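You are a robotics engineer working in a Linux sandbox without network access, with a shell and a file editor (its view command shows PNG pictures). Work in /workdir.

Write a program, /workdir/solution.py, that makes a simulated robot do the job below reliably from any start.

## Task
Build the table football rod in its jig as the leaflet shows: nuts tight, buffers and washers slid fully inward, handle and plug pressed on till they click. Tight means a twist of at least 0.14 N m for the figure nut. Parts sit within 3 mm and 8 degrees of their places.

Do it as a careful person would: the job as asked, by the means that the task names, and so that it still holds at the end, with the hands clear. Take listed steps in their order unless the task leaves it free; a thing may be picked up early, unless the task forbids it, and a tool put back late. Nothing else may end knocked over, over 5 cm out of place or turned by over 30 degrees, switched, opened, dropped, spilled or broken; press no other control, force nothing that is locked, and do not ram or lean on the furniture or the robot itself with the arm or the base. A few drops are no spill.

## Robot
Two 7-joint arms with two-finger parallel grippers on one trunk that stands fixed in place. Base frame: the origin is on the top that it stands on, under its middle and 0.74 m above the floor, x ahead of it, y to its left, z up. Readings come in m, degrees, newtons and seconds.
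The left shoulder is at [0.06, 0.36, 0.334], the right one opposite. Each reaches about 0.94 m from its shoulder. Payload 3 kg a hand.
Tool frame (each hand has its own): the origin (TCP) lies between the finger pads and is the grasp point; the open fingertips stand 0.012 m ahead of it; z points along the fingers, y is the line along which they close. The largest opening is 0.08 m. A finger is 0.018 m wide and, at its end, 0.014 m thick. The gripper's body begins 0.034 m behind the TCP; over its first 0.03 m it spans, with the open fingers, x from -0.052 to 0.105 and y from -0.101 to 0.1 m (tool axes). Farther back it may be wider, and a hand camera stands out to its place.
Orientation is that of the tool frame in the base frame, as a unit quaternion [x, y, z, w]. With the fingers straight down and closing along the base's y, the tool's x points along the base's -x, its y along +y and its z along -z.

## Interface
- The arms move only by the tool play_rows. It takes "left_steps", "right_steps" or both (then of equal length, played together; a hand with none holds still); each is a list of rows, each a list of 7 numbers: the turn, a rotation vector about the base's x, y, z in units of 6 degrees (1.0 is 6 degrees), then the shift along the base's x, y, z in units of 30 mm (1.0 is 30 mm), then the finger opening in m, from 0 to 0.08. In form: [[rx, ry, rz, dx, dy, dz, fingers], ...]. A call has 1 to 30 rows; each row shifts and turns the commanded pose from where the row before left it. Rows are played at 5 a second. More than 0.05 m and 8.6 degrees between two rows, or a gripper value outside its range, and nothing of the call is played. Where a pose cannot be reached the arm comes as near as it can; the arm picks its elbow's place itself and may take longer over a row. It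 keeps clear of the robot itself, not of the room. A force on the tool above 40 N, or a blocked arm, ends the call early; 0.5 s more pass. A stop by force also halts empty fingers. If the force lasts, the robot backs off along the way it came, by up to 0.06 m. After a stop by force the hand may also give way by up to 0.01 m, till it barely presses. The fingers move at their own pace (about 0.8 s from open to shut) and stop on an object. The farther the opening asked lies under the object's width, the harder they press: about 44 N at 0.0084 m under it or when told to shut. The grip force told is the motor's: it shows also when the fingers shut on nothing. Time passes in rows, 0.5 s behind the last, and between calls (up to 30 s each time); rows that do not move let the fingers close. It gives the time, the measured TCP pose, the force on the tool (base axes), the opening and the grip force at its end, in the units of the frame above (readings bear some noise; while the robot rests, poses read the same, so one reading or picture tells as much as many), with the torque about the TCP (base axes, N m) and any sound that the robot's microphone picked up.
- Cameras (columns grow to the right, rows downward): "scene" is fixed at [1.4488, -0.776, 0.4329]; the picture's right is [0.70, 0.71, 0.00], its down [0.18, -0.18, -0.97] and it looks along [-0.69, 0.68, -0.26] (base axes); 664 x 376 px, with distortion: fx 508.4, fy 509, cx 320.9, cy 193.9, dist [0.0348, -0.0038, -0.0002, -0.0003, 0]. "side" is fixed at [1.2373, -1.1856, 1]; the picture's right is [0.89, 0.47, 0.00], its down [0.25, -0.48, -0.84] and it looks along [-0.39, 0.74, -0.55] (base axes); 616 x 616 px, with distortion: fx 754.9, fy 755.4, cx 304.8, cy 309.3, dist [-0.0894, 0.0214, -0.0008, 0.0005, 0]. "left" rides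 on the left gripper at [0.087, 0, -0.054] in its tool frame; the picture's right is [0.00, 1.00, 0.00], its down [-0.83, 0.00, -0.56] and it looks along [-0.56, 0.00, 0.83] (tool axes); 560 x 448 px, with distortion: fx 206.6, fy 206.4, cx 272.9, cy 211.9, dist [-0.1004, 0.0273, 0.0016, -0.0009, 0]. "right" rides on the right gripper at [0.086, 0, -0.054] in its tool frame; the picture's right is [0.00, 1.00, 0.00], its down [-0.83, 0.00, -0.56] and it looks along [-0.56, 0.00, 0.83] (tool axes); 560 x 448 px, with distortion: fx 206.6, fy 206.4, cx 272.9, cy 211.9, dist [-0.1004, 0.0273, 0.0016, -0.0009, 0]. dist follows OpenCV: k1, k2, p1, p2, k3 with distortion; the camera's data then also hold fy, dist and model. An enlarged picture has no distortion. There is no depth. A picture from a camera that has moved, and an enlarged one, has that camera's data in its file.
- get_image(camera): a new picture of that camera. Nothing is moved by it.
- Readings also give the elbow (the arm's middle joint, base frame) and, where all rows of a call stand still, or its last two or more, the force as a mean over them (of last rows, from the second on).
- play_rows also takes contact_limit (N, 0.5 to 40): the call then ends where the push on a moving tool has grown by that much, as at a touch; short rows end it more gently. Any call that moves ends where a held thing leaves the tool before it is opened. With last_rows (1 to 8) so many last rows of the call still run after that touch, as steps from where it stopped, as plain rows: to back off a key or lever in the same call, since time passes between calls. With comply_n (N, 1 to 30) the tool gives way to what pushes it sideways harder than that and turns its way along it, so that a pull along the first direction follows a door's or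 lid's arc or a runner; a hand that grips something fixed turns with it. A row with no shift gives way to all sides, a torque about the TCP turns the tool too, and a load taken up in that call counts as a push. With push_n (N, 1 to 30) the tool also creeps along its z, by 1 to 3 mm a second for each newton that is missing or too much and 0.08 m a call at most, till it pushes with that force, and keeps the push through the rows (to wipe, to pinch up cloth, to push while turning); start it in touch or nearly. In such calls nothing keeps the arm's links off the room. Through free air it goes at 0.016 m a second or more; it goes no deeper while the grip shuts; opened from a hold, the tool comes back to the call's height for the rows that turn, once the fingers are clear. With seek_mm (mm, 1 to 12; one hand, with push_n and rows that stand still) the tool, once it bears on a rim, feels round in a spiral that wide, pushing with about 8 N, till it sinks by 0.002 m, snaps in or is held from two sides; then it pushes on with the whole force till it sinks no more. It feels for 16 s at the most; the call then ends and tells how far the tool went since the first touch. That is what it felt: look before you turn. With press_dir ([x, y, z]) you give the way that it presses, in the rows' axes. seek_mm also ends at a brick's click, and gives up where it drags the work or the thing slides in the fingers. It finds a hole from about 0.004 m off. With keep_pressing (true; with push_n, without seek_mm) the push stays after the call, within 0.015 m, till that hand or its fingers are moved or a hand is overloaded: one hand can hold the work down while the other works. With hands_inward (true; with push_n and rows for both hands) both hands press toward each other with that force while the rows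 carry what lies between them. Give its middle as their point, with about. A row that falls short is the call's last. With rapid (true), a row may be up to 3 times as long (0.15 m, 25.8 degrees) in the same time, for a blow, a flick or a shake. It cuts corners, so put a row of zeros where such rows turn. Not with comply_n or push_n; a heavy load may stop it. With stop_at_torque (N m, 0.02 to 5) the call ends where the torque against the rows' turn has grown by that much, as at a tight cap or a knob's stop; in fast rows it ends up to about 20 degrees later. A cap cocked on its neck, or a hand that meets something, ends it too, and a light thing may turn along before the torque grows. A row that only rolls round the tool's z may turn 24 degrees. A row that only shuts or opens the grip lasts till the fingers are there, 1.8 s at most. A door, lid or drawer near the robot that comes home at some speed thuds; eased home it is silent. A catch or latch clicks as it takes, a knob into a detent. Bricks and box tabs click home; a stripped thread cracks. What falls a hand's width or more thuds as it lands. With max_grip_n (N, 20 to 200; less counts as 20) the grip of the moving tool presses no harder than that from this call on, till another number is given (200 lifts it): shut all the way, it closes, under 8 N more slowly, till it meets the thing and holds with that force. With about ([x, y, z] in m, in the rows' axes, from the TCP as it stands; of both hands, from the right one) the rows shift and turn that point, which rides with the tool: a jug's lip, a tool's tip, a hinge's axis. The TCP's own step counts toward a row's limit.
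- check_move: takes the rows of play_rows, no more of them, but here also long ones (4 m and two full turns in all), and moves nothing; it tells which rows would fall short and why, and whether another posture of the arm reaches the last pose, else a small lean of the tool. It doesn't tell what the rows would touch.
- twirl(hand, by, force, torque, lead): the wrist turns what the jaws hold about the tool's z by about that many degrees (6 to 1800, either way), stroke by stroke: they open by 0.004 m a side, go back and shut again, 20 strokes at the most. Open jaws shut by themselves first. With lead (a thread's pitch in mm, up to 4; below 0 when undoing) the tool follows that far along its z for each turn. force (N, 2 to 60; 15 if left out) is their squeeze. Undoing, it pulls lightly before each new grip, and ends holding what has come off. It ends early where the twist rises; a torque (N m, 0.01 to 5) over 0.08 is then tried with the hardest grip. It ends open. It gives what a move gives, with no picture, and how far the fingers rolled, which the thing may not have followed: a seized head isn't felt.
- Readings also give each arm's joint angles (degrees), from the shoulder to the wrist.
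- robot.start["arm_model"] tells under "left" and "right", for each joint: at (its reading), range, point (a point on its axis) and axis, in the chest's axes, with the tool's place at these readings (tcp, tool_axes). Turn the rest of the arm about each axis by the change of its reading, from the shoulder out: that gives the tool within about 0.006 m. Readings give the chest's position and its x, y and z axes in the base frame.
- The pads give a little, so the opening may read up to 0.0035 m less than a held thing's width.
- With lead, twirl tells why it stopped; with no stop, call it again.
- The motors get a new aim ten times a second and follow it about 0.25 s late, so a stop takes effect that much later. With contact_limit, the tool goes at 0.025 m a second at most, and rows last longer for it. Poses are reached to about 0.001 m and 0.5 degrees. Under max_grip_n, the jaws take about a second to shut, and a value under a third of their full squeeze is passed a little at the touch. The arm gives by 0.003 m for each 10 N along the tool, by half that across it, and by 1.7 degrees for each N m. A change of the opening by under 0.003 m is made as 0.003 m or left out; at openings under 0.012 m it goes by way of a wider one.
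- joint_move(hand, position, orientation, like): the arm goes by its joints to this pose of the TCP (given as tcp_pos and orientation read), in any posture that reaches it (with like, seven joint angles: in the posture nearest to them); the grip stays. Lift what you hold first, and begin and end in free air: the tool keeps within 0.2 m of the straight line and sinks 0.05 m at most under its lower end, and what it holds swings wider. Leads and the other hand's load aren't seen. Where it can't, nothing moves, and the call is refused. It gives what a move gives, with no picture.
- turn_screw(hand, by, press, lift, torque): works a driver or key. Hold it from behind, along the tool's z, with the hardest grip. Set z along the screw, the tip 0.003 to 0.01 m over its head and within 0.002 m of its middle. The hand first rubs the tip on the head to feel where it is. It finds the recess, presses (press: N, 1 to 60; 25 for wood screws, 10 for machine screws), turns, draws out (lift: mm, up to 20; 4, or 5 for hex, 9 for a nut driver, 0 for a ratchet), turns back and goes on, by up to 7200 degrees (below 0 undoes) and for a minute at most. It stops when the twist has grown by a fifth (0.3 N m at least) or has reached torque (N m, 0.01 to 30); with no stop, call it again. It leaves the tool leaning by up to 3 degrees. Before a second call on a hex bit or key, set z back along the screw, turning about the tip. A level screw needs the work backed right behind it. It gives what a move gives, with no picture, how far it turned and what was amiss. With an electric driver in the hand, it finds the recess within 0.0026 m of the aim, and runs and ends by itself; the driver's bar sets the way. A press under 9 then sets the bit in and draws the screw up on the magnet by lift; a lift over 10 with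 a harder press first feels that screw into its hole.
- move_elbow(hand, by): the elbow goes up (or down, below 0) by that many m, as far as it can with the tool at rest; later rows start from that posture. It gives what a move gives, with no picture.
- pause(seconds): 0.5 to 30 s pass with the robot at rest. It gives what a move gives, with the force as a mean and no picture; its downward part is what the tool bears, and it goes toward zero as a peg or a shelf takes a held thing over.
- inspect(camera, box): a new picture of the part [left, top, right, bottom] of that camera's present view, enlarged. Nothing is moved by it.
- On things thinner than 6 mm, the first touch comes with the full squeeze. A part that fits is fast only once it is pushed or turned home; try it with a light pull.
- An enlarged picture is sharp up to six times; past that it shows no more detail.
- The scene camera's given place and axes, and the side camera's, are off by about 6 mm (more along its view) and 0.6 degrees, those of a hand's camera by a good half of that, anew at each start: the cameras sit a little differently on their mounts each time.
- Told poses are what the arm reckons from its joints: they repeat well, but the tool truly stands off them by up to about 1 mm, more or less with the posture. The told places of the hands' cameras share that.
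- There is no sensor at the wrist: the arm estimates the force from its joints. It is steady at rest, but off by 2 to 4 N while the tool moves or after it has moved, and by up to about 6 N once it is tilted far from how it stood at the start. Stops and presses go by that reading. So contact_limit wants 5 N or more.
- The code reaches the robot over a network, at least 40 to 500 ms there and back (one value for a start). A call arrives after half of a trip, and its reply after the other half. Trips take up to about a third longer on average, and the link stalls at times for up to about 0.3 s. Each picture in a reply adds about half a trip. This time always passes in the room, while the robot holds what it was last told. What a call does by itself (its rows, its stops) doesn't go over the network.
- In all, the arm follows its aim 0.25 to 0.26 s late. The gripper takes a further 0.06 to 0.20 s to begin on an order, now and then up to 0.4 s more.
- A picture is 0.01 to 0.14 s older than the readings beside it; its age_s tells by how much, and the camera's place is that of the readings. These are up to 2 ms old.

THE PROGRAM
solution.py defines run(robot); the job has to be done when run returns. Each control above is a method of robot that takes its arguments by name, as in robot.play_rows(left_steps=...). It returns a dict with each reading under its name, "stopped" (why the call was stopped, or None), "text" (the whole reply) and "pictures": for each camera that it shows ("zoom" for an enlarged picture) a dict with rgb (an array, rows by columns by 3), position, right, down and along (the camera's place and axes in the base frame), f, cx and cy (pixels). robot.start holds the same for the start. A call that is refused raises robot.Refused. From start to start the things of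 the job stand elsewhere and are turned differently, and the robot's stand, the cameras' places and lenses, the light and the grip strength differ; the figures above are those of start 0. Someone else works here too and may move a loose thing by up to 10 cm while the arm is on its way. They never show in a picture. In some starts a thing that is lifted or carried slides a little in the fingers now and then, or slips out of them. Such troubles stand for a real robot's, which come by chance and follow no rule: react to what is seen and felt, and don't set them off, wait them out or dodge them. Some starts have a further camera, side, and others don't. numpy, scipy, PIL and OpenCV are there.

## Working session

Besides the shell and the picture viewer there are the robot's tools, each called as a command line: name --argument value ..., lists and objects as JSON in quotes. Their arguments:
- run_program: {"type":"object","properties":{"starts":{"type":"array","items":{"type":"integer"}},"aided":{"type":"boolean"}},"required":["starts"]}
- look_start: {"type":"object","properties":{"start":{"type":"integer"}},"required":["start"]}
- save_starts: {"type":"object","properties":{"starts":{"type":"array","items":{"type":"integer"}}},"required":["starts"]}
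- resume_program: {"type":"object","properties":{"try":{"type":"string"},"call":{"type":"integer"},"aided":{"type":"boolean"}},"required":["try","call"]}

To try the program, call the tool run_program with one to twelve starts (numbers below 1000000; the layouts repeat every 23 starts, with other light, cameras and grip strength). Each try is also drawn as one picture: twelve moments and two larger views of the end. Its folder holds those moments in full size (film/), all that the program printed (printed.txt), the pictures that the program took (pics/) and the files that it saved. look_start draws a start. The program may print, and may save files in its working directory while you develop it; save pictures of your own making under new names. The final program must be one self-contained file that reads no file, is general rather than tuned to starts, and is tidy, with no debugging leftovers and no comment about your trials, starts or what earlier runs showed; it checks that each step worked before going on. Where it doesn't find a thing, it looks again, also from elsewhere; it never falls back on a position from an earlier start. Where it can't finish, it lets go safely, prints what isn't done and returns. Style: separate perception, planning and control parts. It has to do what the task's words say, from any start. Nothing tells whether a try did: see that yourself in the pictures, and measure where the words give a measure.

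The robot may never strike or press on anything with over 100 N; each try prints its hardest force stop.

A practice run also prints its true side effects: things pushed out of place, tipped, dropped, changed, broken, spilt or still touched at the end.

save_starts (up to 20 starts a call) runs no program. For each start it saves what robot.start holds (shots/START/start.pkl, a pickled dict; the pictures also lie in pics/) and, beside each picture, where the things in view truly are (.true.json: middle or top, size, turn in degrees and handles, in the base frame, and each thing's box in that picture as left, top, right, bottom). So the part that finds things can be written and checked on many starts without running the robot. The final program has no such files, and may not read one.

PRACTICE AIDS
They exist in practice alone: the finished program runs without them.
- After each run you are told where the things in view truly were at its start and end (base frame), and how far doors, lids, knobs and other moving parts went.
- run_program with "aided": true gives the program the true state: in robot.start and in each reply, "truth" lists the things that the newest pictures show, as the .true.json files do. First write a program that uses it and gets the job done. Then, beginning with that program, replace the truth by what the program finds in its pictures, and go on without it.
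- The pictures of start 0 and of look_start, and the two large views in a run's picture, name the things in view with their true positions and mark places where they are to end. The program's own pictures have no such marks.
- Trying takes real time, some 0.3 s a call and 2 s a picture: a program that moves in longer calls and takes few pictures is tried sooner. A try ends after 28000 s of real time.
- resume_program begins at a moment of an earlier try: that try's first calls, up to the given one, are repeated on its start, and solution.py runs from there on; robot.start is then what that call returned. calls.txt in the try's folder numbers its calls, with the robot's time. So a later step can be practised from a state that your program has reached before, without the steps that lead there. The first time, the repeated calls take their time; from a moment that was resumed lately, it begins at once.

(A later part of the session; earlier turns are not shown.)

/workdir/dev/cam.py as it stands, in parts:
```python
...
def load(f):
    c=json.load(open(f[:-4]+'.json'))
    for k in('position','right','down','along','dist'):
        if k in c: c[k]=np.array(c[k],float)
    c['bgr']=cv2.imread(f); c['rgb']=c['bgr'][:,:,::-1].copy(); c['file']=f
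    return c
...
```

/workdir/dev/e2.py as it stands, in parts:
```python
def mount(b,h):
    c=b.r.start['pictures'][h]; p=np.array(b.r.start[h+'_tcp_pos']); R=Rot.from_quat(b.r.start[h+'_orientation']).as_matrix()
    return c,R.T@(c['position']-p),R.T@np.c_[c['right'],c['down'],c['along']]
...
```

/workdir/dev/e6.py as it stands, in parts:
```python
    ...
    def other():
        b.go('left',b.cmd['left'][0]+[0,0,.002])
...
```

View /workdir/m.png

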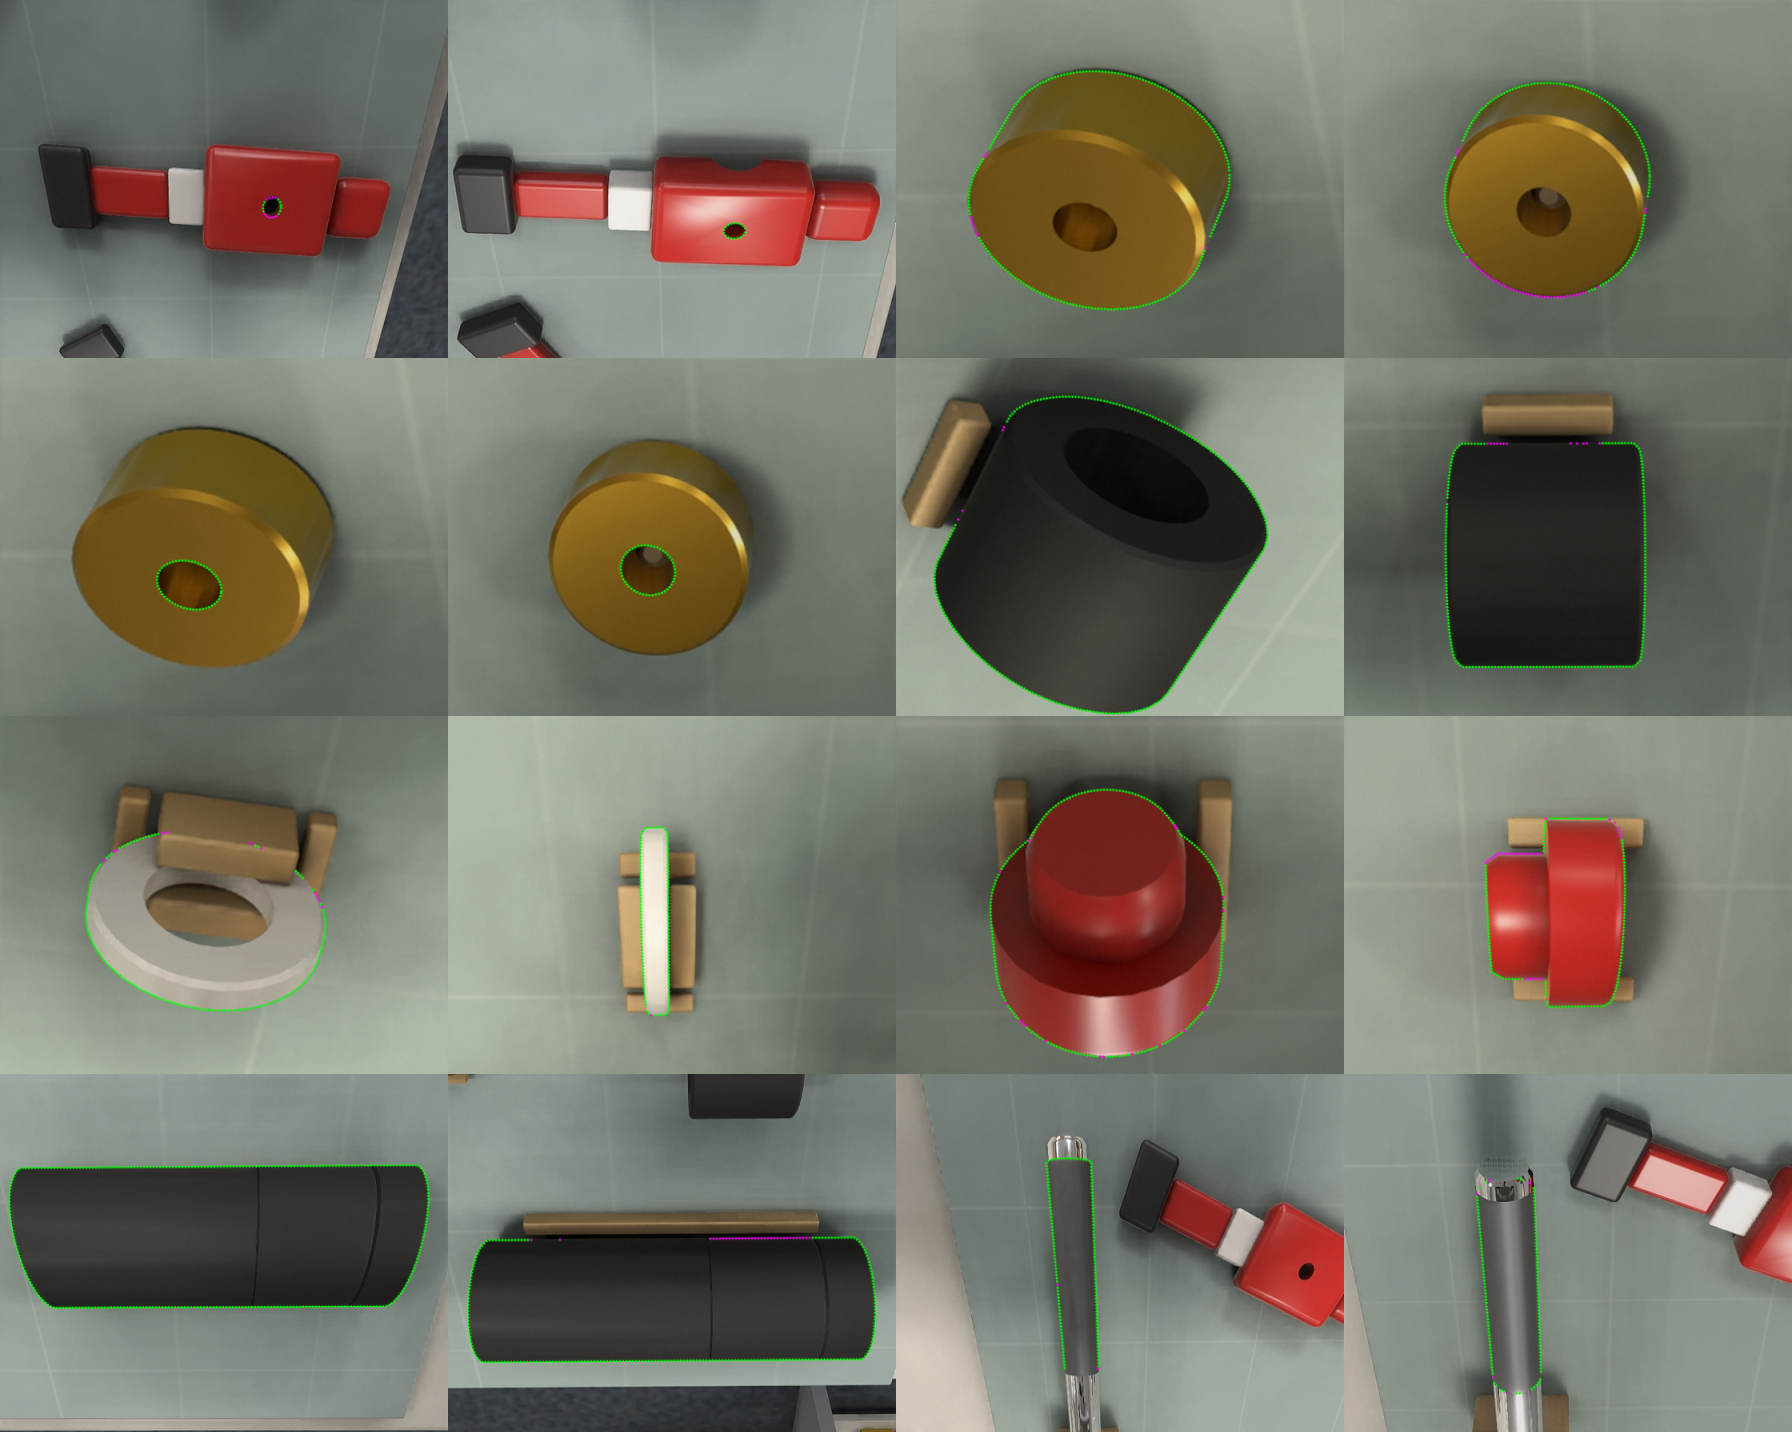

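```bash
cd /workdir; mkdir -p src; cat > src/a_model.py <<'E'
"""Builds the table football rod in its jig, in the order of the leaflet.

Parts of this file:
  geometry    rigid transforms and the shapes of the parts and of the hand
  perception  finding parts in the hand cameras' pictures, camera calibration
  planning    grasps, viewpoints and free places
  control     moving the arms and fingers
  task        the leaflet's steps, each with its check

Lengths are in metres and angles in degrees; shapes are drawn in millimetres.
"""
import itertools
from dataclasses import dataclass, field

import cv2
import numpy as np
from scipy.spatial.transform import Rotation

MM = 0.001


class Trouble(Exception):
    """A step did not work."""


# ============================================================================
# Geometry
# ============================================================================

def shift(x=0.0, y=0.0, z=0.0):
    pose = np.eye(4)
    pose[:3, 3] = x, y, z
    return pose


def turn(x=0.0, y=0.0, z=0.0):
    pose = np.eye(4)
    pose[:3, :3] = Rotation.from_rotvec([x, y, z], degrees=True).as_matrix()
    return pose


def twist(six):
    return shift(*six[:3]) @ turn(*six[3:6])


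def inverse(pose):
    return np.linalg.inv(pose)


def apply(pose, points):
    return np.asarray(points) @ pose[:3, :3].T + pose[:3, 3]


def origin(pose):
    return pose[:3, 3].copy()


def moved(pose, by):
    """The pose shifted along the base's axes."""
    return shift(*by) @ pose


def raised(pose, by):
    return shift(z=by) @ pose


def at_height(pose, z):
    return raised(pose, z - pose[2, 3])


def rotation_vector(pose):
    return Rotation.from_matrix(pose[:3, :3]).as_rotvec(degrees=True)


def difference(pose, reference):
    """Shift and turn that lead from the reference to the pose, in the base's axes."""
    return np.r_[origin(pose) - origin(reference), rotation_vector(pose @ inverse(reference))]


def heading(pose):
    """Turn about the vertical of a pose whose z axis points roughly up."""
    return np.degrees(np.arctan2(pose[1, 0] - pose[0, 1], pose[0, 0] + pose[1, 1]))


def levelled(pose):
    return shift(*origin(pose)) @ turn(z=heading(pose))


def wrapped(angle, middle=0.0):
    return (angle - middle + 180.0) % 360.0 - 180.0 + middle


def length(vector):
    return float(np.linalg.norm(vector))


FINGERS_DOWN = turn(y=180)


def tool_down(position, yaw=0.0):
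    return shift(*position) @ turn(z=yaw) @ FINGERS_DOWN


def tool_yaw(tool):
    return heading(tool @ FINGERS_DOWN)


def box(xs, ys, zs, rounding=0.3):
    low, high = np.sort([xs, ys, zs], axis=1).T
    octant = np.array([v for v in itertools.product(range(4), repeat=3) if sum(v) == 3], float)
    octant /= np.linalg.norm(octant, axis=1, keepdims=True)
    signs = np.array(list(itertools.product((-1, 1), repeat=3)))
    corners = signs[:, None] * ((high - low) / 2 - rounding + rounding * octant)
    return ((low + high) / 2 + corners).reshape(-1, 3) * MM


def lathe(profile, axis="z", at=(0, 0, 0), sides=48):
    """Body of revolution from (radius, place along the axis) pairs."""
    angles = np.arange(sides) * 2 * np.pi / sides
    rings = np.vstack([np.c_[r * np.cos(angles), r * np.sin(angles), np.full(sides, h)] for r, h in profile])
    return (np.roll(rings, "zxy".index(axis), axis=1) + at) * MM


def cylinder(radius, start, end, axis="z", chamfer=0.6, at=(0, 0, 0)):
    return lathe([(radius - chamfer, start), (radius, start + chamfer),
                  (radius, end - chamfer), (radius - chamfer, end)], axis, at)


@dataclass
class Piece:
    """A convex piece of a shape.

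    cue names the colour by which its outline shows; without one it only hides
    other outlines. With a normal it is a mark on a face, such as a hole.
    """
    points: np.ndarray
    cue: str = None
    normal: tuple = None


# A figure's half has its origin on the stud's axis in the joint face, x toward
# the feet and z along the stud. Round parts for the rod have their axis along y.

def figure_half(side):
    return [Piece(box((-20, 22), (-14.95, 14.95), (0, 14 * side), 3.0), "red"),
            Piece(box((-39.9, -20), (-8.9, 8.9), (0, 10 * side), 3.8), "red"),
            Piece(box((22, 34), (-8.5, 8.5), (0, 8.5 * side), 0.8)),
            Piece(box((34, 60.2), (-6.9, 6.9), (0, 5.5 * side), 1.2), "red"),
            Piece(box((60.2, 74.9), (-11.9, 11.9), (0, 7.4 * side), 1.5), "dark"),
            Piece(lathe([(7.5, -15.5), (7.5, 15.5)], "y", sides=12))]


def nest_shape():
    pieces = [Piece(box((-24.45, 24.45), (-18.45, 18.45), (-19.8, 0)), "wood")]
    for sx, sy in itertools.product((-1, 1), repeat=2):
        pieces += [Piece(box((24.45 * sx, 13.55 * sx), (18.45 * sy, 15.5 * sy), (-1, 7)), "wood"),
                   Piece(box((24.45 * sx, 21.5 * sx), (15.5 * sy, 8.9 * sy), (-1, 7)), "wood")]
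    return pieces


def hand_shape(gap):
    """Fingers and body in the tool frame, a little oversize."""
    half = gap / MM / 2
    pieces = [Piece(box((-33, 33), (-101, 101), (-90, -33)))]
    for side in (-1, 1):
        tip = box((-9.3, 9.3), (side * (half - 0.3), side * (half + 15)), (-8, 12.3))
        wrist = box((-11, 11), (side * (half + 6), side * (half + 36)), (-34, -30))
        neck = box((-9.3, 9.3), (side * (half + 3), side * (half + 16)), (-8, -4))
        pieces += [Piece(tip), Piece(np.vstack([neck, wrist]))]
    return pieces


NEST = nest_shape()
NEST_PITCH = 150 * MM
NEST_ABOVE_MAT = 32 * MM
HALF_THICKNESS = 14 * MM
STUD_TIP = 24 * MM
SEAT_IN_NEST = shift(-1 * MM, 0, HALF_THICKNESS)
E
cat > src/b_perception.py <<'E'


# ============================================================================
# Perception
# ============================================================================

CUES = {"red": (1, -1, 0), "wood": (1, 0, -1), "brass": (0.5, 0.5, -1),
        "dark": (-0.33, -0.33, -0.33), "white": (1.5, -2, 1), "hole": (-1, 0, 0)}


class View:
    """A picture of a hand camera, with the tool's pose and the camera's mount."""

    def __init__(self, picture, tool, mount, gap):
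        self.rgb = picture["rgb"]
        self.focal = np.array([picture["f"], picture.get("fy", picture["f"])])
        self.middle = np.array([picture["cx"], picture["cy"]])
        self.dist = np.array(picture.get("dist", np.zeros(5)), float)
        self.tool, self.mount, self.gap = tool, mount, gap
        self._cues = {}

    @property
    def camera(self):
        return self.tool @ self.mount

    @property
    def size(self):
        return np.array(self.rgb.shape[1::-1])

    def pixels(self, local):
        """Pixels of points given in the camera's frame."""
        depth = np.maximum(local[:, 2], 0.005)
        x, y = np.clip(local[:, 0] / depth, -3, 3), np.clip(local[:, 1] / depth, -3, 3)
        k1, k2, p1, p2, k3 = self.dist
        r2 = x * x + y * y
        radial = 1 + r2 * (k1 + r2 * (k2 + r2 * k3))
        bent = np.c_[x * radial + 2 * p1 * x * y + p2 * (r2 + 2 * x * x),
                     y * radial + p1 * (r2 + 2 * y * y) + 2 * p2 * x * y]
        return bent * self.focal + self.middle

    def project(self, points):
        return self.pixels(apply(inverse(self.camera), np.atleast_2d(points)))

    def cue(self, name):
        if name not in self._cues:
            mixed = self.rgb.astype(np.float32) @ np.array(CUES[name], np.float32)
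            self._cues[name] = cv2.GaussianBlur(mixed, (0, 0), 1.0)
        return self._cues[name]

    def hand_outlines(self):
        to_camera = inverse(self.mount)
        return [hull(self.pixels(apply(to_camera, piece.points)))[1] for piece in hand_shape(self.gap)]


def sample(image, pixels):
    pixels = pixels.astype(np.float32)
    return cv2.remap(image, pixels[..., 0], pixels[..., 1], cv2.INTER_LINEAR, borderMode=cv2.BORDER_REPLICATE)


def hull(pixels):
    index = cv2.convexHull(pixels.astype(np.float32), returnPoints=False)[:, 0]
    return index, pixels[index]


def depth_inside(polygon, pixels):
    """How far pixels lie inside a convex polygon; negative outside."""
    edges = np.roll(polygon, -1, axis=0) - polygon
    sizes = np.linalg.norm(edges, axis=1)
    real = sizes > 1e-6
    if not real.any():
        return np.full(len(pixels), -np.inf)
    outward = np.c_[edges[real, 1], -edges[real, 0]] / sizes[real, None]
    return -(pixels @ outward.T - (polygon[real] * outward).sum(axis=1)).max(axis=1)


def outline(view, shape, to_camera, spacing=4.0):
    """Points on the shape's visible outline, as (cue, points in its frame, outward normals)."""
    local = [apply(to_camera, piece.points) for piece in shape]
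    hulls = [hull(view.pixels(points)) for points in local]
    hand = view.hand_outlines()
    found = []
    for piece, points, (index, polygon) in zip(shape, local, hulls):
        if piece.cue is None:
            continue
        if piece.normal is not None:
            sight = points.mean(axis=0)
            if (to_camera[:3, :3] @ piece.normal) @ sight > -0.2 * length(sight):
                continue
        edges = np.roll(polygon, -1, axis=0) - polygon
        sizes = np.linalg.norm(edges, axis=1)
        run = np.r_[0, np.cumsum(sizes)]
        along = np.arange(spacing / 2, run[-1], max(spacing, run[-1] / 1000))
        k = np.searchsorted(run, along, side="right") - 1
        part = (along - run[k]) / sizes[k]
        pixels = polygon[k] + edges[k] * part[:, None]
        normals = np.c_[edges[k, 1], -edges[k, 0]] / sizes[k, None]
        seen = ((pixels > 4) & (pixels < view.size - 5)).all(axis=1)
        covers = hand + [h[1] for other, h in zip(shape, hulls)
                         if other is not piece and other.normal is None and piece.normal is None]
        for cover in covers:
            seen &= depth_inside(cover, pixels + 3 * normals) < -1.5
        a, b = index[k][seen], np.roll(index, -1)[k][seen]
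        part = part[seen] * points[a, 2] / (part[seen] * points[a, 2] + (1 - part[seen]) * points[b, 2])
        if len(a):
            on_part = piece.points[a] + (piece.points[b] - piece.points[a]) * part[:, None]
            found.append((piece.cue, on_part, normals[seen]))
    return found


def find_edges(image, pixels, normals, reach):
    """Along each normal, the offset of the cue's steepest drop, and whether there is one."""
    steps = np.arange(-reach - 1, reach + 1.01, 0.5)
    profile = sample(image, pixels[:, None] + normals[:, None] * steps[:, None])
    drop, steps = (profile[:, :-4] - profile[:, 4:]) / 2, steps[2:-2]
    rows = np.arange(len(pixels))
    best = np.clip(np.argmax(drop * (1 - 0.4 * (steps / reach) ** 2), axis=1), 1, len(steps) - 2)
    for _ in range(3):
        uphill = (drop[rows, best + 1] > drop[rows, best]).astype(int) - (drop[rows, best - 1] > drop[rows, best])
        best = np.clip(best + uphill, 1, len(steps) - 2)
    before, peak, after = drop[rows, best - 1], drop[rows, best], drop[rows, best + 1]
    offset = steps[best] + 0.25 * (before - after) / np.minimum(before - 2 * peak + after, -1e-6)
    return offset, (peak > 1.2) & (peak >= before) & (peak >= after)


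def edge_matches(view, shape, to_camera, reach):
    """Outline points, their normals and the edges found for them; also how many were sought."""
    matches, sought = [(np.zeros((0, 3)), np.zeros((0, 2)), np.zeros((0, 2)))], 0
    for cue, points, normals in outline(view, shape, to_camera):
        pixels = view.pixels(apply(to_camera, points))
        offset, found = find_edges(view.cue(cue), pixels, normals, reach)
        matches.append((points[found], normals[found], (pixels + normals * offset[:, None])[found]))
        sought += len(points)
    return [np.concatenate(column) for column in zip(*matches)], sought


def shifted_matches(view, shape, to_camera, radius):
    """Matches from sliding the whole outline over the picture to where it fits best."""
    groups = outline(view, shape, to_camera, spacing=8.0)
    if not groups:
        return np.zeros((0, 3)), np.zeros((0, 2)), np.zeros((0, 2))
    sight = to_camera[:3, :3] @ np.vstack([g[1] for g in groups]).mean(axis=0) + origin(to_camera)
    reach = min(radius * view.focal[0] / max(sight[2], 0.02), 140.0)
    stride = max(1.5, reach / 30)
    grid = np.arange(-reach, reach + stride, stride)
    slides = np.stack(np.meshgrid(grid, grid), axis=-1).reshape(-1, 2)
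    score = -0.02 * sum(len(g[1]) for g in groups) * (slides ** 2).sum(axis=1) / reach ** 2
    for cue, points, normals in groups:
        pixels = view.pixels(apply(to_camera, points))[:, None] + slides
        across = (1.0 + stride) * normals[:, None]
        score += np.tanh((sample(view.cue(cue), pixels - across) - sample(view.cue(cue), pixels + across)) / 15).sum(0)
    points, normals = (np.vstack([g[k] for g in groups]) for k in (1, 2))
    return points, normals, view.pixels(apply(to_camera, points)) + slides[np.argmax(score)]


def align(views, shape, place, spread, search, reaches=(12, 8, 5, 3, 3)):
    """Fits parameters so that the shape's outline lies on the edges in all views.

    place(x, k) gives the shape's pose in camera k; x is expected within spread of zero.
    Returns x and, for each view, the share of the outline that met an edge.
    """
    spread = np.asarray(spread, float)
    x = np.zeros(len(spread))

    def misses(x, matches):
        return [((view.pixels(apply(place(x, k), points)) - edges) * normals).sum(axis=1)
                for k, (view, (points, normals, edges)) in enumerate(zip(views, matches))]

    def improved(x, matches, scale, weight):
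        for _ in range(2):
            miss = np.concatenate(misses(x, matches))
            slope = np.array([np.concatenate(misses(x + 1e-3 * step, matches)) - miss
                              for step in np.diag(spread)]).T * 1e3
            change = np.zeros(len(x))
            for _ in range(8):
                trust = weight / (1 + ((miss + slope @ change) / scale) ** 2)
                change = -np.linalg.solve(slope.T @ (slope * trust[:, None]) + np.eye(len(x)),
                                          slope.T @ (trust * miss) + x / spread)
            x = x + change * spread
        return x

    if search:
        x = improved(x, [shifted_matches(view, shape, place(x, k), search) for k, view in enumerate(views)], 50, 0.02)
    for reach in reaches:
        matches, sought = zip(*(edge_matches(view, shape, place(x, k), reach) for k, view in enumerate(views)))
        x = improved(x, matches, max(reach / 4, 0.7), 0.1)
    shares = [(np.abs(miss) < 1.5).sum() / max(count, 20) for miss, count in zip(misses(x, matches), sought)]
    return x, shares


def fit_pose(views, shape, guess, spread, search=5 * MM):
    """The pose near the guess at which the shape matches the views, and the share of outline that matches.

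    spread gives the guess's uncertainty along and about the shape's own axes.
    """
    cameras = [inverse(view.camera) @ guess for view in views]
    x, shares = align(views, shape, lambda x, k: cameras[k] @ twist(x), spread, search)
    return guess @ twist(x), min(shares)


def calibrate(views, nest):
    """The camera's true mount, and the nest's pose, from views of a nest at different wrist angles."""
    told = views[0].mount
    spread = [5 * MM] * 3 + [0.5] * 3 + [6 * MM] * 3 + [0.1, 0.1, 2.0]

    def place(x, k):
        wobble = x[12 + 3 * k:15 + 3 * k]
        return inverse(shift(*wobble) @ views[k].tool @ told @ twist(x[:6])) @ nest @ twist(x[6:12])

    x, shares = align(views, NEST, place, spread + [0.2 * MM] * 3 * len(views), 16 * MM, (14, 10, 7, 5, 3, 3))
    return told @ twist(x[:6]), nest @ twist(x[6:12]), min(shares)
E
cat > src/d_control.py <<'E'


# ============================================================================
# Control
# ============================================================================

ROW_SHIFT, ROW_TURN, ROW_GRID, ROWS_PER_CALL = 30 * MM, 6.0, 0.1 * MM, 30
TRAVEL, CARRY, NEAR, CREEP = 40 * MM, 25 * MM, 5 * MM, 1 * MM


class Arm:
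    """One arm with its hand camera. Keeps track of the commanded pose, from which the rows count."""

    def __init__(self, robot, name, readings):
        self.robot, self.name, self.readings = robot, name, readings
        self.side = 1 if name == "left" else -1
        self.aim, self.doubt = self.pose, 0.3
        self.opening = self.gap
        self.lens = robot.start["pictures"][name]
        camera = np.eye(4)
        axes = np.c_[self.lens["right"], self.lens["down"], self.lens["along"]]
        camera[:3, :3], camera[:3, 3] = Rotation.from_matrix(axes).as_matrix(), self.lens["position"]
        self.mount = inverse(self.pose) @ camera

    @property
    def pose(self):
        pose = shift(*self.readings[self.name + "_tcp_pos"])
        pose[:3, :3] = Rotation.from_quat(self.readings[self.name + "_orientation"]).as_matrix()
        return pose

    @property
    def gap(self):
        return self.readings[self.name + "_finger_gap"]

    @property
    def force(self):
        return np.array(self.readings[self.name + "_contact_force"])

    def yaw(self, tool):
        """The tool's yaw, counted within the wrist's range."""
        return wrapped(tool_yaw(tool), -65.0 * self.side)

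    def steps_to(self, goal, pace):
        """How many rows the way from the commanded pose to the goal takes."""
        gap = difference(goal, self.aim)
        swing = max(abs(self.yaw(goal) - self.yaw(self.aim)), length(gap[3:]))
        return int(max(1, np.ceil(length(gap[:3]) / pace), np.ceil(swing / min(7.5, 1.0 + 300 * pace))))

    def rows_through(self, poses):
        """Rows that lead the commanded pose through the poses."""
        rows = []
        for pose in poses:
            step = difference(pose, self.aim)
            step = np.r_[np.round(step[:3] / ROW_GRID) * ROW_GRID, np.round(step[3:], 2)]
            self.aim = shift(*(origin(self.aim) + step[:3])) @ turn(*step[3:]) @ shift(*-origin(self.aim)) @ self.aim
            rows.append([*(step[3:] / ROW_TURN).tolist(), *(step[:3] / ROW_SHIFT).tolist(), float(self.opening)])
        return rows

    def rows_to(self, goal, pace, count=None):
        """Rows along a straight line, with the yaw going the way that the wrist allows."""
        count = count or self.steps_to(goal, pace)
        start, yaws = self.aim, (self.yaw(self.aim), self.yaw(goal))
        leans = [turn(z=-yaw) @ shift(*-origin(pose)) @ pose for yaw, pose in zip(yaws, (start, goal))]
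        lean_change = rotation_vector(leans[1] @ inverse(leans[0]))
        return self.rows_through(
            shift(*((1 - t) * origin(start) + t * origin(goal))) @ turn(z=(1 - t) * yaws[0] + t * yaws[1])
            @ turn(*(t * lean_change)) @ leans[0] for t in np.arange(1, count + 1) / count)

    def still_rows(self, count):
        return [[0.0] * 6 + [float(self.opening)]] * count

    def note(self, reply):
        self.readings.update(reply)
        return reply

    def lose_aim(self):
        """After a stop the commanded pose is wherever the robot left it."""
        self.aim, self.doubt = self.pose, 25.0

    def play(self, rows, **limits):
        """Plays the rows; returns why they were stopped, or None."""
        for first in range(0, len(rows), ROWS_PER_CALL):
            steps = {self.name + "_steps": rows[first:first + ROWS_PER_CALL]}
            reply = self.note(self.robot.play_rows(**steps, **limits))
            if reply["stopped"]:
                self.lose_aim()
                return reply["stopped"]
        return None

    def trust_reading(self):
        """At rest in free air the reading scatters about the commanded pose, so it tells where that is."""
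        gain = self.doubt / (self.doubt + 1.0)
        step = gain * difference(self.pose, self.aim)
        self.aim = shift(*(origin(self.aim) + step[:3])) @ turn(*step[3:]) @ shift(*-origin(self.aim)) @ self.aim
        self.doubt = self.doubt * (1 - gain) + 0.02

    def move(self, *goals, pace=TRAVEL, settle=4):
        """Moves through free air."""
        rows = [row for goal in goals for row in self.rows_to(goal, pace)]
        stopped = self.play(rows + self.still_rows(settle))
        if stopped:
            raise Trouble(f"the {self.name} arm was stopped: {stopped}")
        miss = difference(self.pose, self.aim)
        if length(miss[:3]) > 8 * MM or length(miss[3:]) > 3.0:
            self.lose_aim()
            raise Trouble(f"the {self.name} arm fell short of its goal")
        if settle:
            self.trust_reading()

    def picture(self):
        picture = self.robot.get_image(camera=self.name)["pictures"][self.name]
        return View(picture, self.pose, self.mount, self.gap)

    def close_up(self, points, margin=8):
        """An enlarged picture of the part of the view in which the points lie."""
        whole = View(self.lens, self.pose, self.mount, self.gap)
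        pixels = whole.project(points)
        low = np.clip(pixels.min(axis=0) - margin, 0, whole.size - 24)
        high = np.clip(pixels.max(axis=0) + margin, low + 20, whole.size - 1)
        reply = self.robot.inspect(camera=self.name, box=[int(v) for v in (*low, *high)])
        return View(reply["pictures"]["zoom"], self.pose, self.mount, self.gap)
E
cat > src/z_debug.py <<'E'


# ---- development only ----
import pickle, time, traceback
np.set_printoptions(suppress=True, precision=2, linewidth=200)
DBG = {"n": 0}
def p6(T): return np.r_[origin(T) * 1e3, Rotation.from_matrix(T[:3, :3]).as_euler("xyz", degrees=True)]
def d6(a, b):
    d = difference(a, b); return np.r_[d[:3] * 1e3, d[3:]]
def save_view(v, tag):
    DBG["n"] += 1
    ok, png = cv2.imencode(".png", v.rgb)
    pickle.dump(dict(png=png, f=v.focal[0], fy=v.focal[1], cx=v.middle[0], cy=v.middle[1], dist=v.dist, tool=v.tool, mount=v.mount, gap=v.gap), open(f"v{DBG['n']:03d}_{tag}.pkl", "wb"))
def load_view(f):
    d = pickle.load(open(f, "rb")); d["rgb"] = cv2.imdecode(d["png"], 1); return View(d, d["tool"], d["mount"], d["gap"])
def overlay(v, shape, to_camera):
    im = v.rgb[:, :, ::-1].copy()
    for h in v.hand_outlines(): cv2.polylines(im, [np.round(np.clip(h, -3000, 3000)).astype(np.int32)], True, (255, 200, 0), 1)
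    for cue, P, N in outline(v, shape, to_camera):
        q = v.pixels(apply(to_camera, P)); o, ok = find_edges(v.cue(cue), q, N, 3)
        for a, g in zip(q, ok & (abs(o) < 1.5)): cv2.circle(im, tuple(np.round(a * 16).astype(int)), 14, (0, 255, 0) if g else (255, 0, 255), -1, cv2.LINE_AA, 4)
    return cv2.resize(im, (560, 448))
_align = align
def align(views, shape, place, spread, search, *a):
    x, shares = _align(views, shape, place, spread, search, *a)
    if DBG.get("draw", True):
        T = [overlay(v, shape, place(x, k)) for k, v in enumerate(views)]
        DBG["f"] = DBG.get("f", 0) + 1
        cv2.putText(T[0], f"fit{DBG['f']} " + " ".join(f"{s:.2f}" for s in shares), (4, 30), 0, .6, (0, 255, 255), 2)
        if len(T) > 3:
            T += [T[0] * 0] * (-len(T) % 3); im = np.vstack([np.hstack(T[i:i + 3]) for i in range(0, len(T), 3)])
        else: im = np.hstack(T)
        cv2.imwrite(f"fit{DBG['f']:03d}.jpg", im)
    DBG["x"] = x
    return x, shares
_pic, _close = Arm.picture, Arm.close_up
def _p(self):
    v = _pic(self); save_view(v, self.name + "_full"); return v
def _c(self, *a, **k):
    v = _close(self, *a, **k); save_view(v, self.name + "_zoom"); return v
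Arm.picture, Arm.close_up = _p, _c
def show(arm, tag=""):
    r = arm.readings; h = arm.name
    print(tag, h, "t", r["t"], origin(arm.pose) * 1e3, "err", d6(arm.pose, arm.aim), "F", arm.force, "T", r[h + "_ft_torque"], "gap", arm.gap, r[h + "_finger_force"], "stop", r["stopped"], [l for l in r["text"].split("\n") if not l.startswith(("left", "right", "chest", "t:"))])
E
cat > dev/t1.py <<'E'
def viewpoint(arm, target, yaw, angle, distance, lean=(0,0)):
    """tool pose from which the target is seen `angle` ahead of the tool's z axis"""
    local = origin(arm.mount) + distance*np.array([-np.sin(np.radians(angle)),0,np.cos(np.radians(angle))])
    return shift(*target)@turn(z=yaw)@FINGERS_DOWN@turn(*lean)@shift(*-local)
def run(robot):
    rd=dict(robot.start); L,R=Arm(robot,'left',rd),Arm(robot,'right',rd)
    for arm,other,y in((R,L,-.155),(L,R,.145)):
        s=arm.side
        other.move(tool_down((.45,.52*other.side,.3)))
        arm.move(tool_down((.50,.2*s,.30))); arm.picture()
        arm.move(tool_down((.50,.2*s,.30))@turn(y=25)); arm.picture()
        nest=shift(.456,y,.041); V=[]
        for yaw,ang,lean in((80*s,20,(0,0)),(80*s,45,(0,-20)),(0,15,(0,0)),(0,45,(0,0)),(0,45,(0,25)),(0,10,(0,-25)),(-90*s,45,(0,0)),(-90*s,20,(0,0))):
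            if yaw==80*s: pass
            g=viewpoint(arm,origin(nest),yaw,ang,.16,lean)
            if g[2,3]<.1: print('low',p6(g)); g=viewpoint(arm,origin(nest),yaw,ang,.2,lean)
            arm.move(g); show(arm)
            V.append(arm.close_up(apply(nest,box((-32,32),(-27,27),(-22,12)))))
        t=time.time(); m,n,sh=calibrate(V,nest); print('cal',p6(m),p6(n),sh,time.time()-t,DBG['x'][12:].reshape(-1,3)*1e3); arm.mount=m
        for v in V: v.mount=m
        for v in V: print('   single',d6(fit_pose([v],NEST,n,[.002]*3+[.05,.05,.5])[0],n))
        y0=-.005+s*.22
        arm.move(tool_down((.42,y0,.16),90*s)); 
        arm.move(tool_down((.39,y0,.13),90*s)@turn(x=10*s*0)); arm.picture()
        arm.close_up(apply(shift(.361,-.005+s*.15,.035),box((-20,20),(-30,30),(-10,10))))
        arm.move(tool_down((.39,s*.32+.0,.13),-90*s)); arm.picture()
        arm.close_up(apply(shift(.361,-.25 if s<0 else .38,.035),box((-20,20),(-30,30),(-10,10))))
        arm.move(tool_down((.45,.4*s,.25)))
E
cat > build.sh <<'E'
#!/bin/bash
# build.sh [dev-main]  : with an argument, a development build
cd /workdir
if [ -n "$1" ]; then cat src/[a-y]_*.py src/z_debug.py "$@" > solution.py; else cat src/[a-y]_*.py > solution.py; fi
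python3 -c "import ast;ast.parse(open('solution.py').read())"
E
chmod +x build.sh; ./build.sh dev/t1.py
```

```text
(no output)
```

run_program --starts '[0]'

```text
start 0: the program ran to its end; ended at 123 s after 58 calls; force stops 0; side effects: none; picture: runs/013_start0/film.png
truly, at the start (base frame, m): figure back middle [0.62, -0.225, 0.028], turned 90.0 degrees; figure front middle [0.644, 0.301, 0.016], turned -94.0 degrees; figure back middle [0.62, -0.155, 0.028], turned 90.0 degrees; figure front middle [0.609, 0.199, 0.016], turned -155.0 degrees; figure back middle [0.62, -0.085, 0.028], turned 90.0 degrees; figure front middle [0.434, 0.351, 0.016], turned -113.0 degrees; football rod middle [0.361, 0.065, 0.035], turned 180.0 degrees; rod buffer middle [0.651, -0.315, 0.022], turned 180.0 degrees; rod washer middle [0.578, -0.315, 0.022], turned 0.0 degrees; rod buffer middle [0.581, 0.445, 0.022], turned 180.0 degrees; rod washer middle [0.578, 0.375, 0.022], turned 0.0 degrees; figure nut middle [0.66, 0.01, 0.014], turned 90.0 degrees; figure nut middle [0.66, 0.06, 0.014], turned 90.0 degrees; figure nut middle [0.66, 0.11, 0.014], turned 90.0 degrees; rod handle middle [0.651, 0.43, 0.025], turned 180.0 degrees; handle plug middle [0.596, 0.081, 0.022], turned -124.0 degrees
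truly, at the end (base frame, m): figure back middle [0.62, -0.225, 0.028], turned 90.0 degrees; figure front middle [0.644, 0.301, 0.016], turned -94.0 degrees; figure back middle [0.62, -0.155, 0.028], turned 90.0 degrees; figure front middle [0.609, 0.199, 0.016], turned -155.0 degrees; figure back middle [0.62, -0.085, 0.028], turned 90.0 degrees; figure front middle [0.434, 0.351, 0.016], turned -113.0 degrees; football rod middle [0.361, 0.065, 0.035], turned 180.0 degrees; rod buffer middle [0.651, -0.315, 0.022], turned 180.0 degrees; rod washer middle [0.578, -0.315, 0.022], turned 0.0 degrees; rod buffer middle [0.581, 0.445, 0.022], turned 180.0 degrees; rod washer middle [0.578, 0.375, 0.022], turned 0.0 degrees; figure nut middle [0.66, 0.01, 0.014], turned 90.0 degrees; figure nut middle [0.66, 0.06, 0.014], turned 90.0 degrees; figure nut middle [0.66, 0.11, 0.014], turned 90.0 degrees; rod handle middle [0.651, 0.43, 0.025], turned 180.0 degrees; handle plug middle [0.596, 0.081, 0.022], turned -124.0 degrees
54.69   40.9     0.01    0.01    0.06] 0.9516129032258065 0.8300056457519531 [[ 0.01 -0.02  0.04]
 [-0.06  0.06 -0.02]
 [-0.03  0.05 -0.01]
 [-0.13  0.1  -0.13]
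 [ 0.11 -0.08 -0.  ]
 [ 0.16 -0.07 -0.02]
 [-0.02  0.1   0.06]
 [-0.04 -0.13  0.07]]
   single [-0.   0.  -0.1 -0.  -0.  -0. ]
   single [ 0.09 -0.17 -0.04  0.   -0.    0.05]
   single [ 0.03 -0.05  0.   -0.   -0.   -0.04]
   single [ 0.12 -0.11  0.18 -0.    0.   -0.03]
   single [-0.18  0.09  0.14 -0.   -0.    0.06]
   single [-0.32  0.07  0.29 -0.    0.   -0.07]
   single [ 0.02 -0.12 -0.05 -0.    0.    0.02]
   single [ 0.05  0.2  -0.26  0.   -0.   -0.  ]
 left t 74.6 [460.8 175.4 137.7] err [-0.1  -0.18  0.03 -0.2  -0.05  0.02] F [-1.1  0.6 -3.4] T [-0.15, -0.18, -0.02] gap 0.08 0.0 stop None []
low [ 447.5    99.68   87.47  180.     20.   -100.  ]
 left t 78.7 [441.1  63.9 104.4] err [-0.08 -0.07  0.03  0.09 -0.08  0.15] F [ 0.6  0.2 -1.9] T [0.14, -0.12, -0.06] gap 0.08 0.1 stop None []
 left t 83.0 [500.7 145.5 142.1] err [ 0.36  0.03  0.19 -0.1   0.19 -0.  ] F [-1.1 -0.1 -1.3] T [-0.1, -0.2, 0.03] gap 0.08 0.0 stop None []
 left t 85.8 [428.9 145.7 100.6] err [ 0.3   0.2   0.17 -0.1   0.2  -0.  ] F [-0.2 -2.  -3. ] T [0.19, -0.02, 0.02] gap 0.08 0.0 stop None []
 left t 88.8 [456. 145. 106.] err [-0.25 -0.43 -0.37  0.12  0.16  0.07] F [-0.9  0.7 -3. ] T [-0.23, 0.02, -0.09] gap 0.08 0.1 stop None []
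 left t 92.5 [464.4 145.7 159.1] err [-0.13  0.14 -0.41 -0.14  0.04  0.18] F [-2.5 -0.3 -1.1] T [0.02, -0.42, -0.07] gap 0.08 0.0 stop None []
 left t 97.3 [456.7 173.  100.1] err [ 0.14  0.47 -0.26 -0.07  0.21 -0.  ] F [-0.1 -0.4  0. ] T [0.01, -0.08, 0.01] gap 0.08 0.0 stop None []
 left t 99.9 [456.8 114.  137.6] err [ 0.3  -0.03 -0.06 -0.07  0.21 -0.  ] F [-1.4 -0.1 -1.3] T [-0.06, -0.16, -0.14] gap 0.08 0.0 stop None []
cal [ 87.03   0.76 -49.33 -34.24   0.02  90.37] [456.04 145.33  40.98   0.     0.04  -0.01] 0.9509803921568627 0.7413253784179688 [[-0.03  0.01  0.07]
 [ 0.05 -0.09 -0.18]
 [ 0.08  0.13 -0.05]
 [-0.08 -0.04 -0.08]
 [-0.02  0.03 -0.02]
 [ 0.08  0.01  0.06]
 [ 0.09 -0.18  0.16]
 [-0.17  0.14  0.03]]
   single [ 0.04  0.03 -0.21  0.   -0.   -0.  ]
   single [-0.05  0.11  0.19 -0.    0.    0.07]
   single [-0.12 -0.15  0.19 -0.   -0.    0.03]
   single [ 0.07  0.04  0.1  -0.    0.   -0.02]
   single [ 0.02 -0.03  0.03  0.   -0.   -0.01]
   single [-0.08 -0.01 -0.1  -0.    0.   -0.04]
   single [-0.09  0.18 -0.19  0.    0.    0.02]
   single [ 0.18 -0.17 -0.12  0.    0.   -0.01]
```

```bash
cd /workdir; D=$(ls -d runs/* | tail -1); ls $D; grep -v " t " $D/printed.txt
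```

```text
calls.txt
film
film.png
fit001.jpg
fit002.jpg
fit003.jpg
fit004.jpg
fit005.jpg
fit006.jpg
fit007.jpg
fit008.jpg
fit009.jpg
fit010.jpg
fit011.jpg
fit012.jpg
fit013.jpg
fit014.jpg
fit015.jpg
fit016.jpg
fit017.jpg
fit018.jpg
pics
printed.txt
solution.py
v001_right_full.pkl
v002_right_full.pkl
v003_right_zoom.pkl
v004_right_zoom.pkl
v005_right_zoom.pkl
v006_right_zoom.pkl
v007_right_zoom.pkl
v008_right_zoom.pkl
v009_right_zoom.pkl
v010_right_zoom.pkl
v011_right_full.pkl
v012_right_zoom.pkl
v013_right_full.pkl
v014_right_zoom.pkl
v015_left_full.pkl
v016_left_full.pkl
v017_left_zoom.pkl
v018_left_zoom.pkl
v019_left_zoom.pkl
v020_left_zoom.pkl
v021_left_zoom.pkl
v022_left_zoom.pkl
v023_left_zoom.pkl
v024_left_zoom.pkl
v025_left_full.pkl
v026_left_zoom.pkl
v027_left_full.pkl
v028_left_zoom.pkl
low [ 447.68 -111.18   88.87 -180.     20.    100.  ]
cal [ 88.72   3.1  -53.52 -34.33  -0.06  90.17] [ 455.67 -154.69   40.9     0.01    0.01    0.06] 0.9516129032258065 0.8300056457519531 [[ 0.01 -0.02  0.04]
 [-0.06  0.06 -0.02]
 [-0.03  0.05 -0.01]
 [-0.13  0.1  -0.13]
 [ 0.11 -0.08 -0.  ]
 [ 0.16 -0.07 -0.02]
 [-0.02  0.1   0.06]
 [-0.04 -0.13  0.07]]
   single [-0.   0.  -0.1 -0.  -0.  -0. ]
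   single [ 0.09 -0.17 -0.04  0.   -0.    0.05]
   single [ 0.03 -0.05  0.   -0.   -0.   -0.04]
   single [ 0.12 -0.11  0.18 -0.    0.   -0.03]
   single [-0.18  0.09  0.14 -0.   -0.    0.06]
   single [-0.32  0.07  0.29 -0.    0.   -0.07]
   single [ 0.02 -0.12 -0.05 -0.    0.    0.02]
   single [ 0.05  0.2  -0.26  0.   -0.   -0.  ]
low [ 447.5    99.68   87.47  180.     20.   -100.  ]
cal [ 87.03   0.76 -49.33 -34.24   0.02  90.37] [456.04 145.33  40.98   0.     0.04  -0.01] 0.9509803921568627 0.7413253784179688 [[-0.03  0.01  0.07]
 [ 0.05 -0.09 -0.18]
 [ 0.08  0.13 -0.05]
 [-0.08 -0.04 -0.08]
 [-0.02  0.03 -0.02]
 [ 0.08  0.01  0.06]
 [ 0.09 -0.18  0.16]
 [-0.17  0.14  0.03]]
   single [ 0.04  0.03 -0.21  0.   -0.   -0.  ]
   single [-0.05  0.11  0.19 -0.    0.    0.07]
   single [-0.12 -0.15  0.19 -0.   -0.    0.03]
   single [ 0.07  0.04  0.1  -0.    0.   -0.02]
   single [ 0.02 -0.03  0.03  0.   -0.   -0.01]
   single [-0.08 -0.01 -0.1  -0.    0.   -0.04]
   single [-0.09  0.18 -0.19  0.    0.    0.02]
   single [ 0.18 -0.17 -0.12  0.    0.   -0.01]
```

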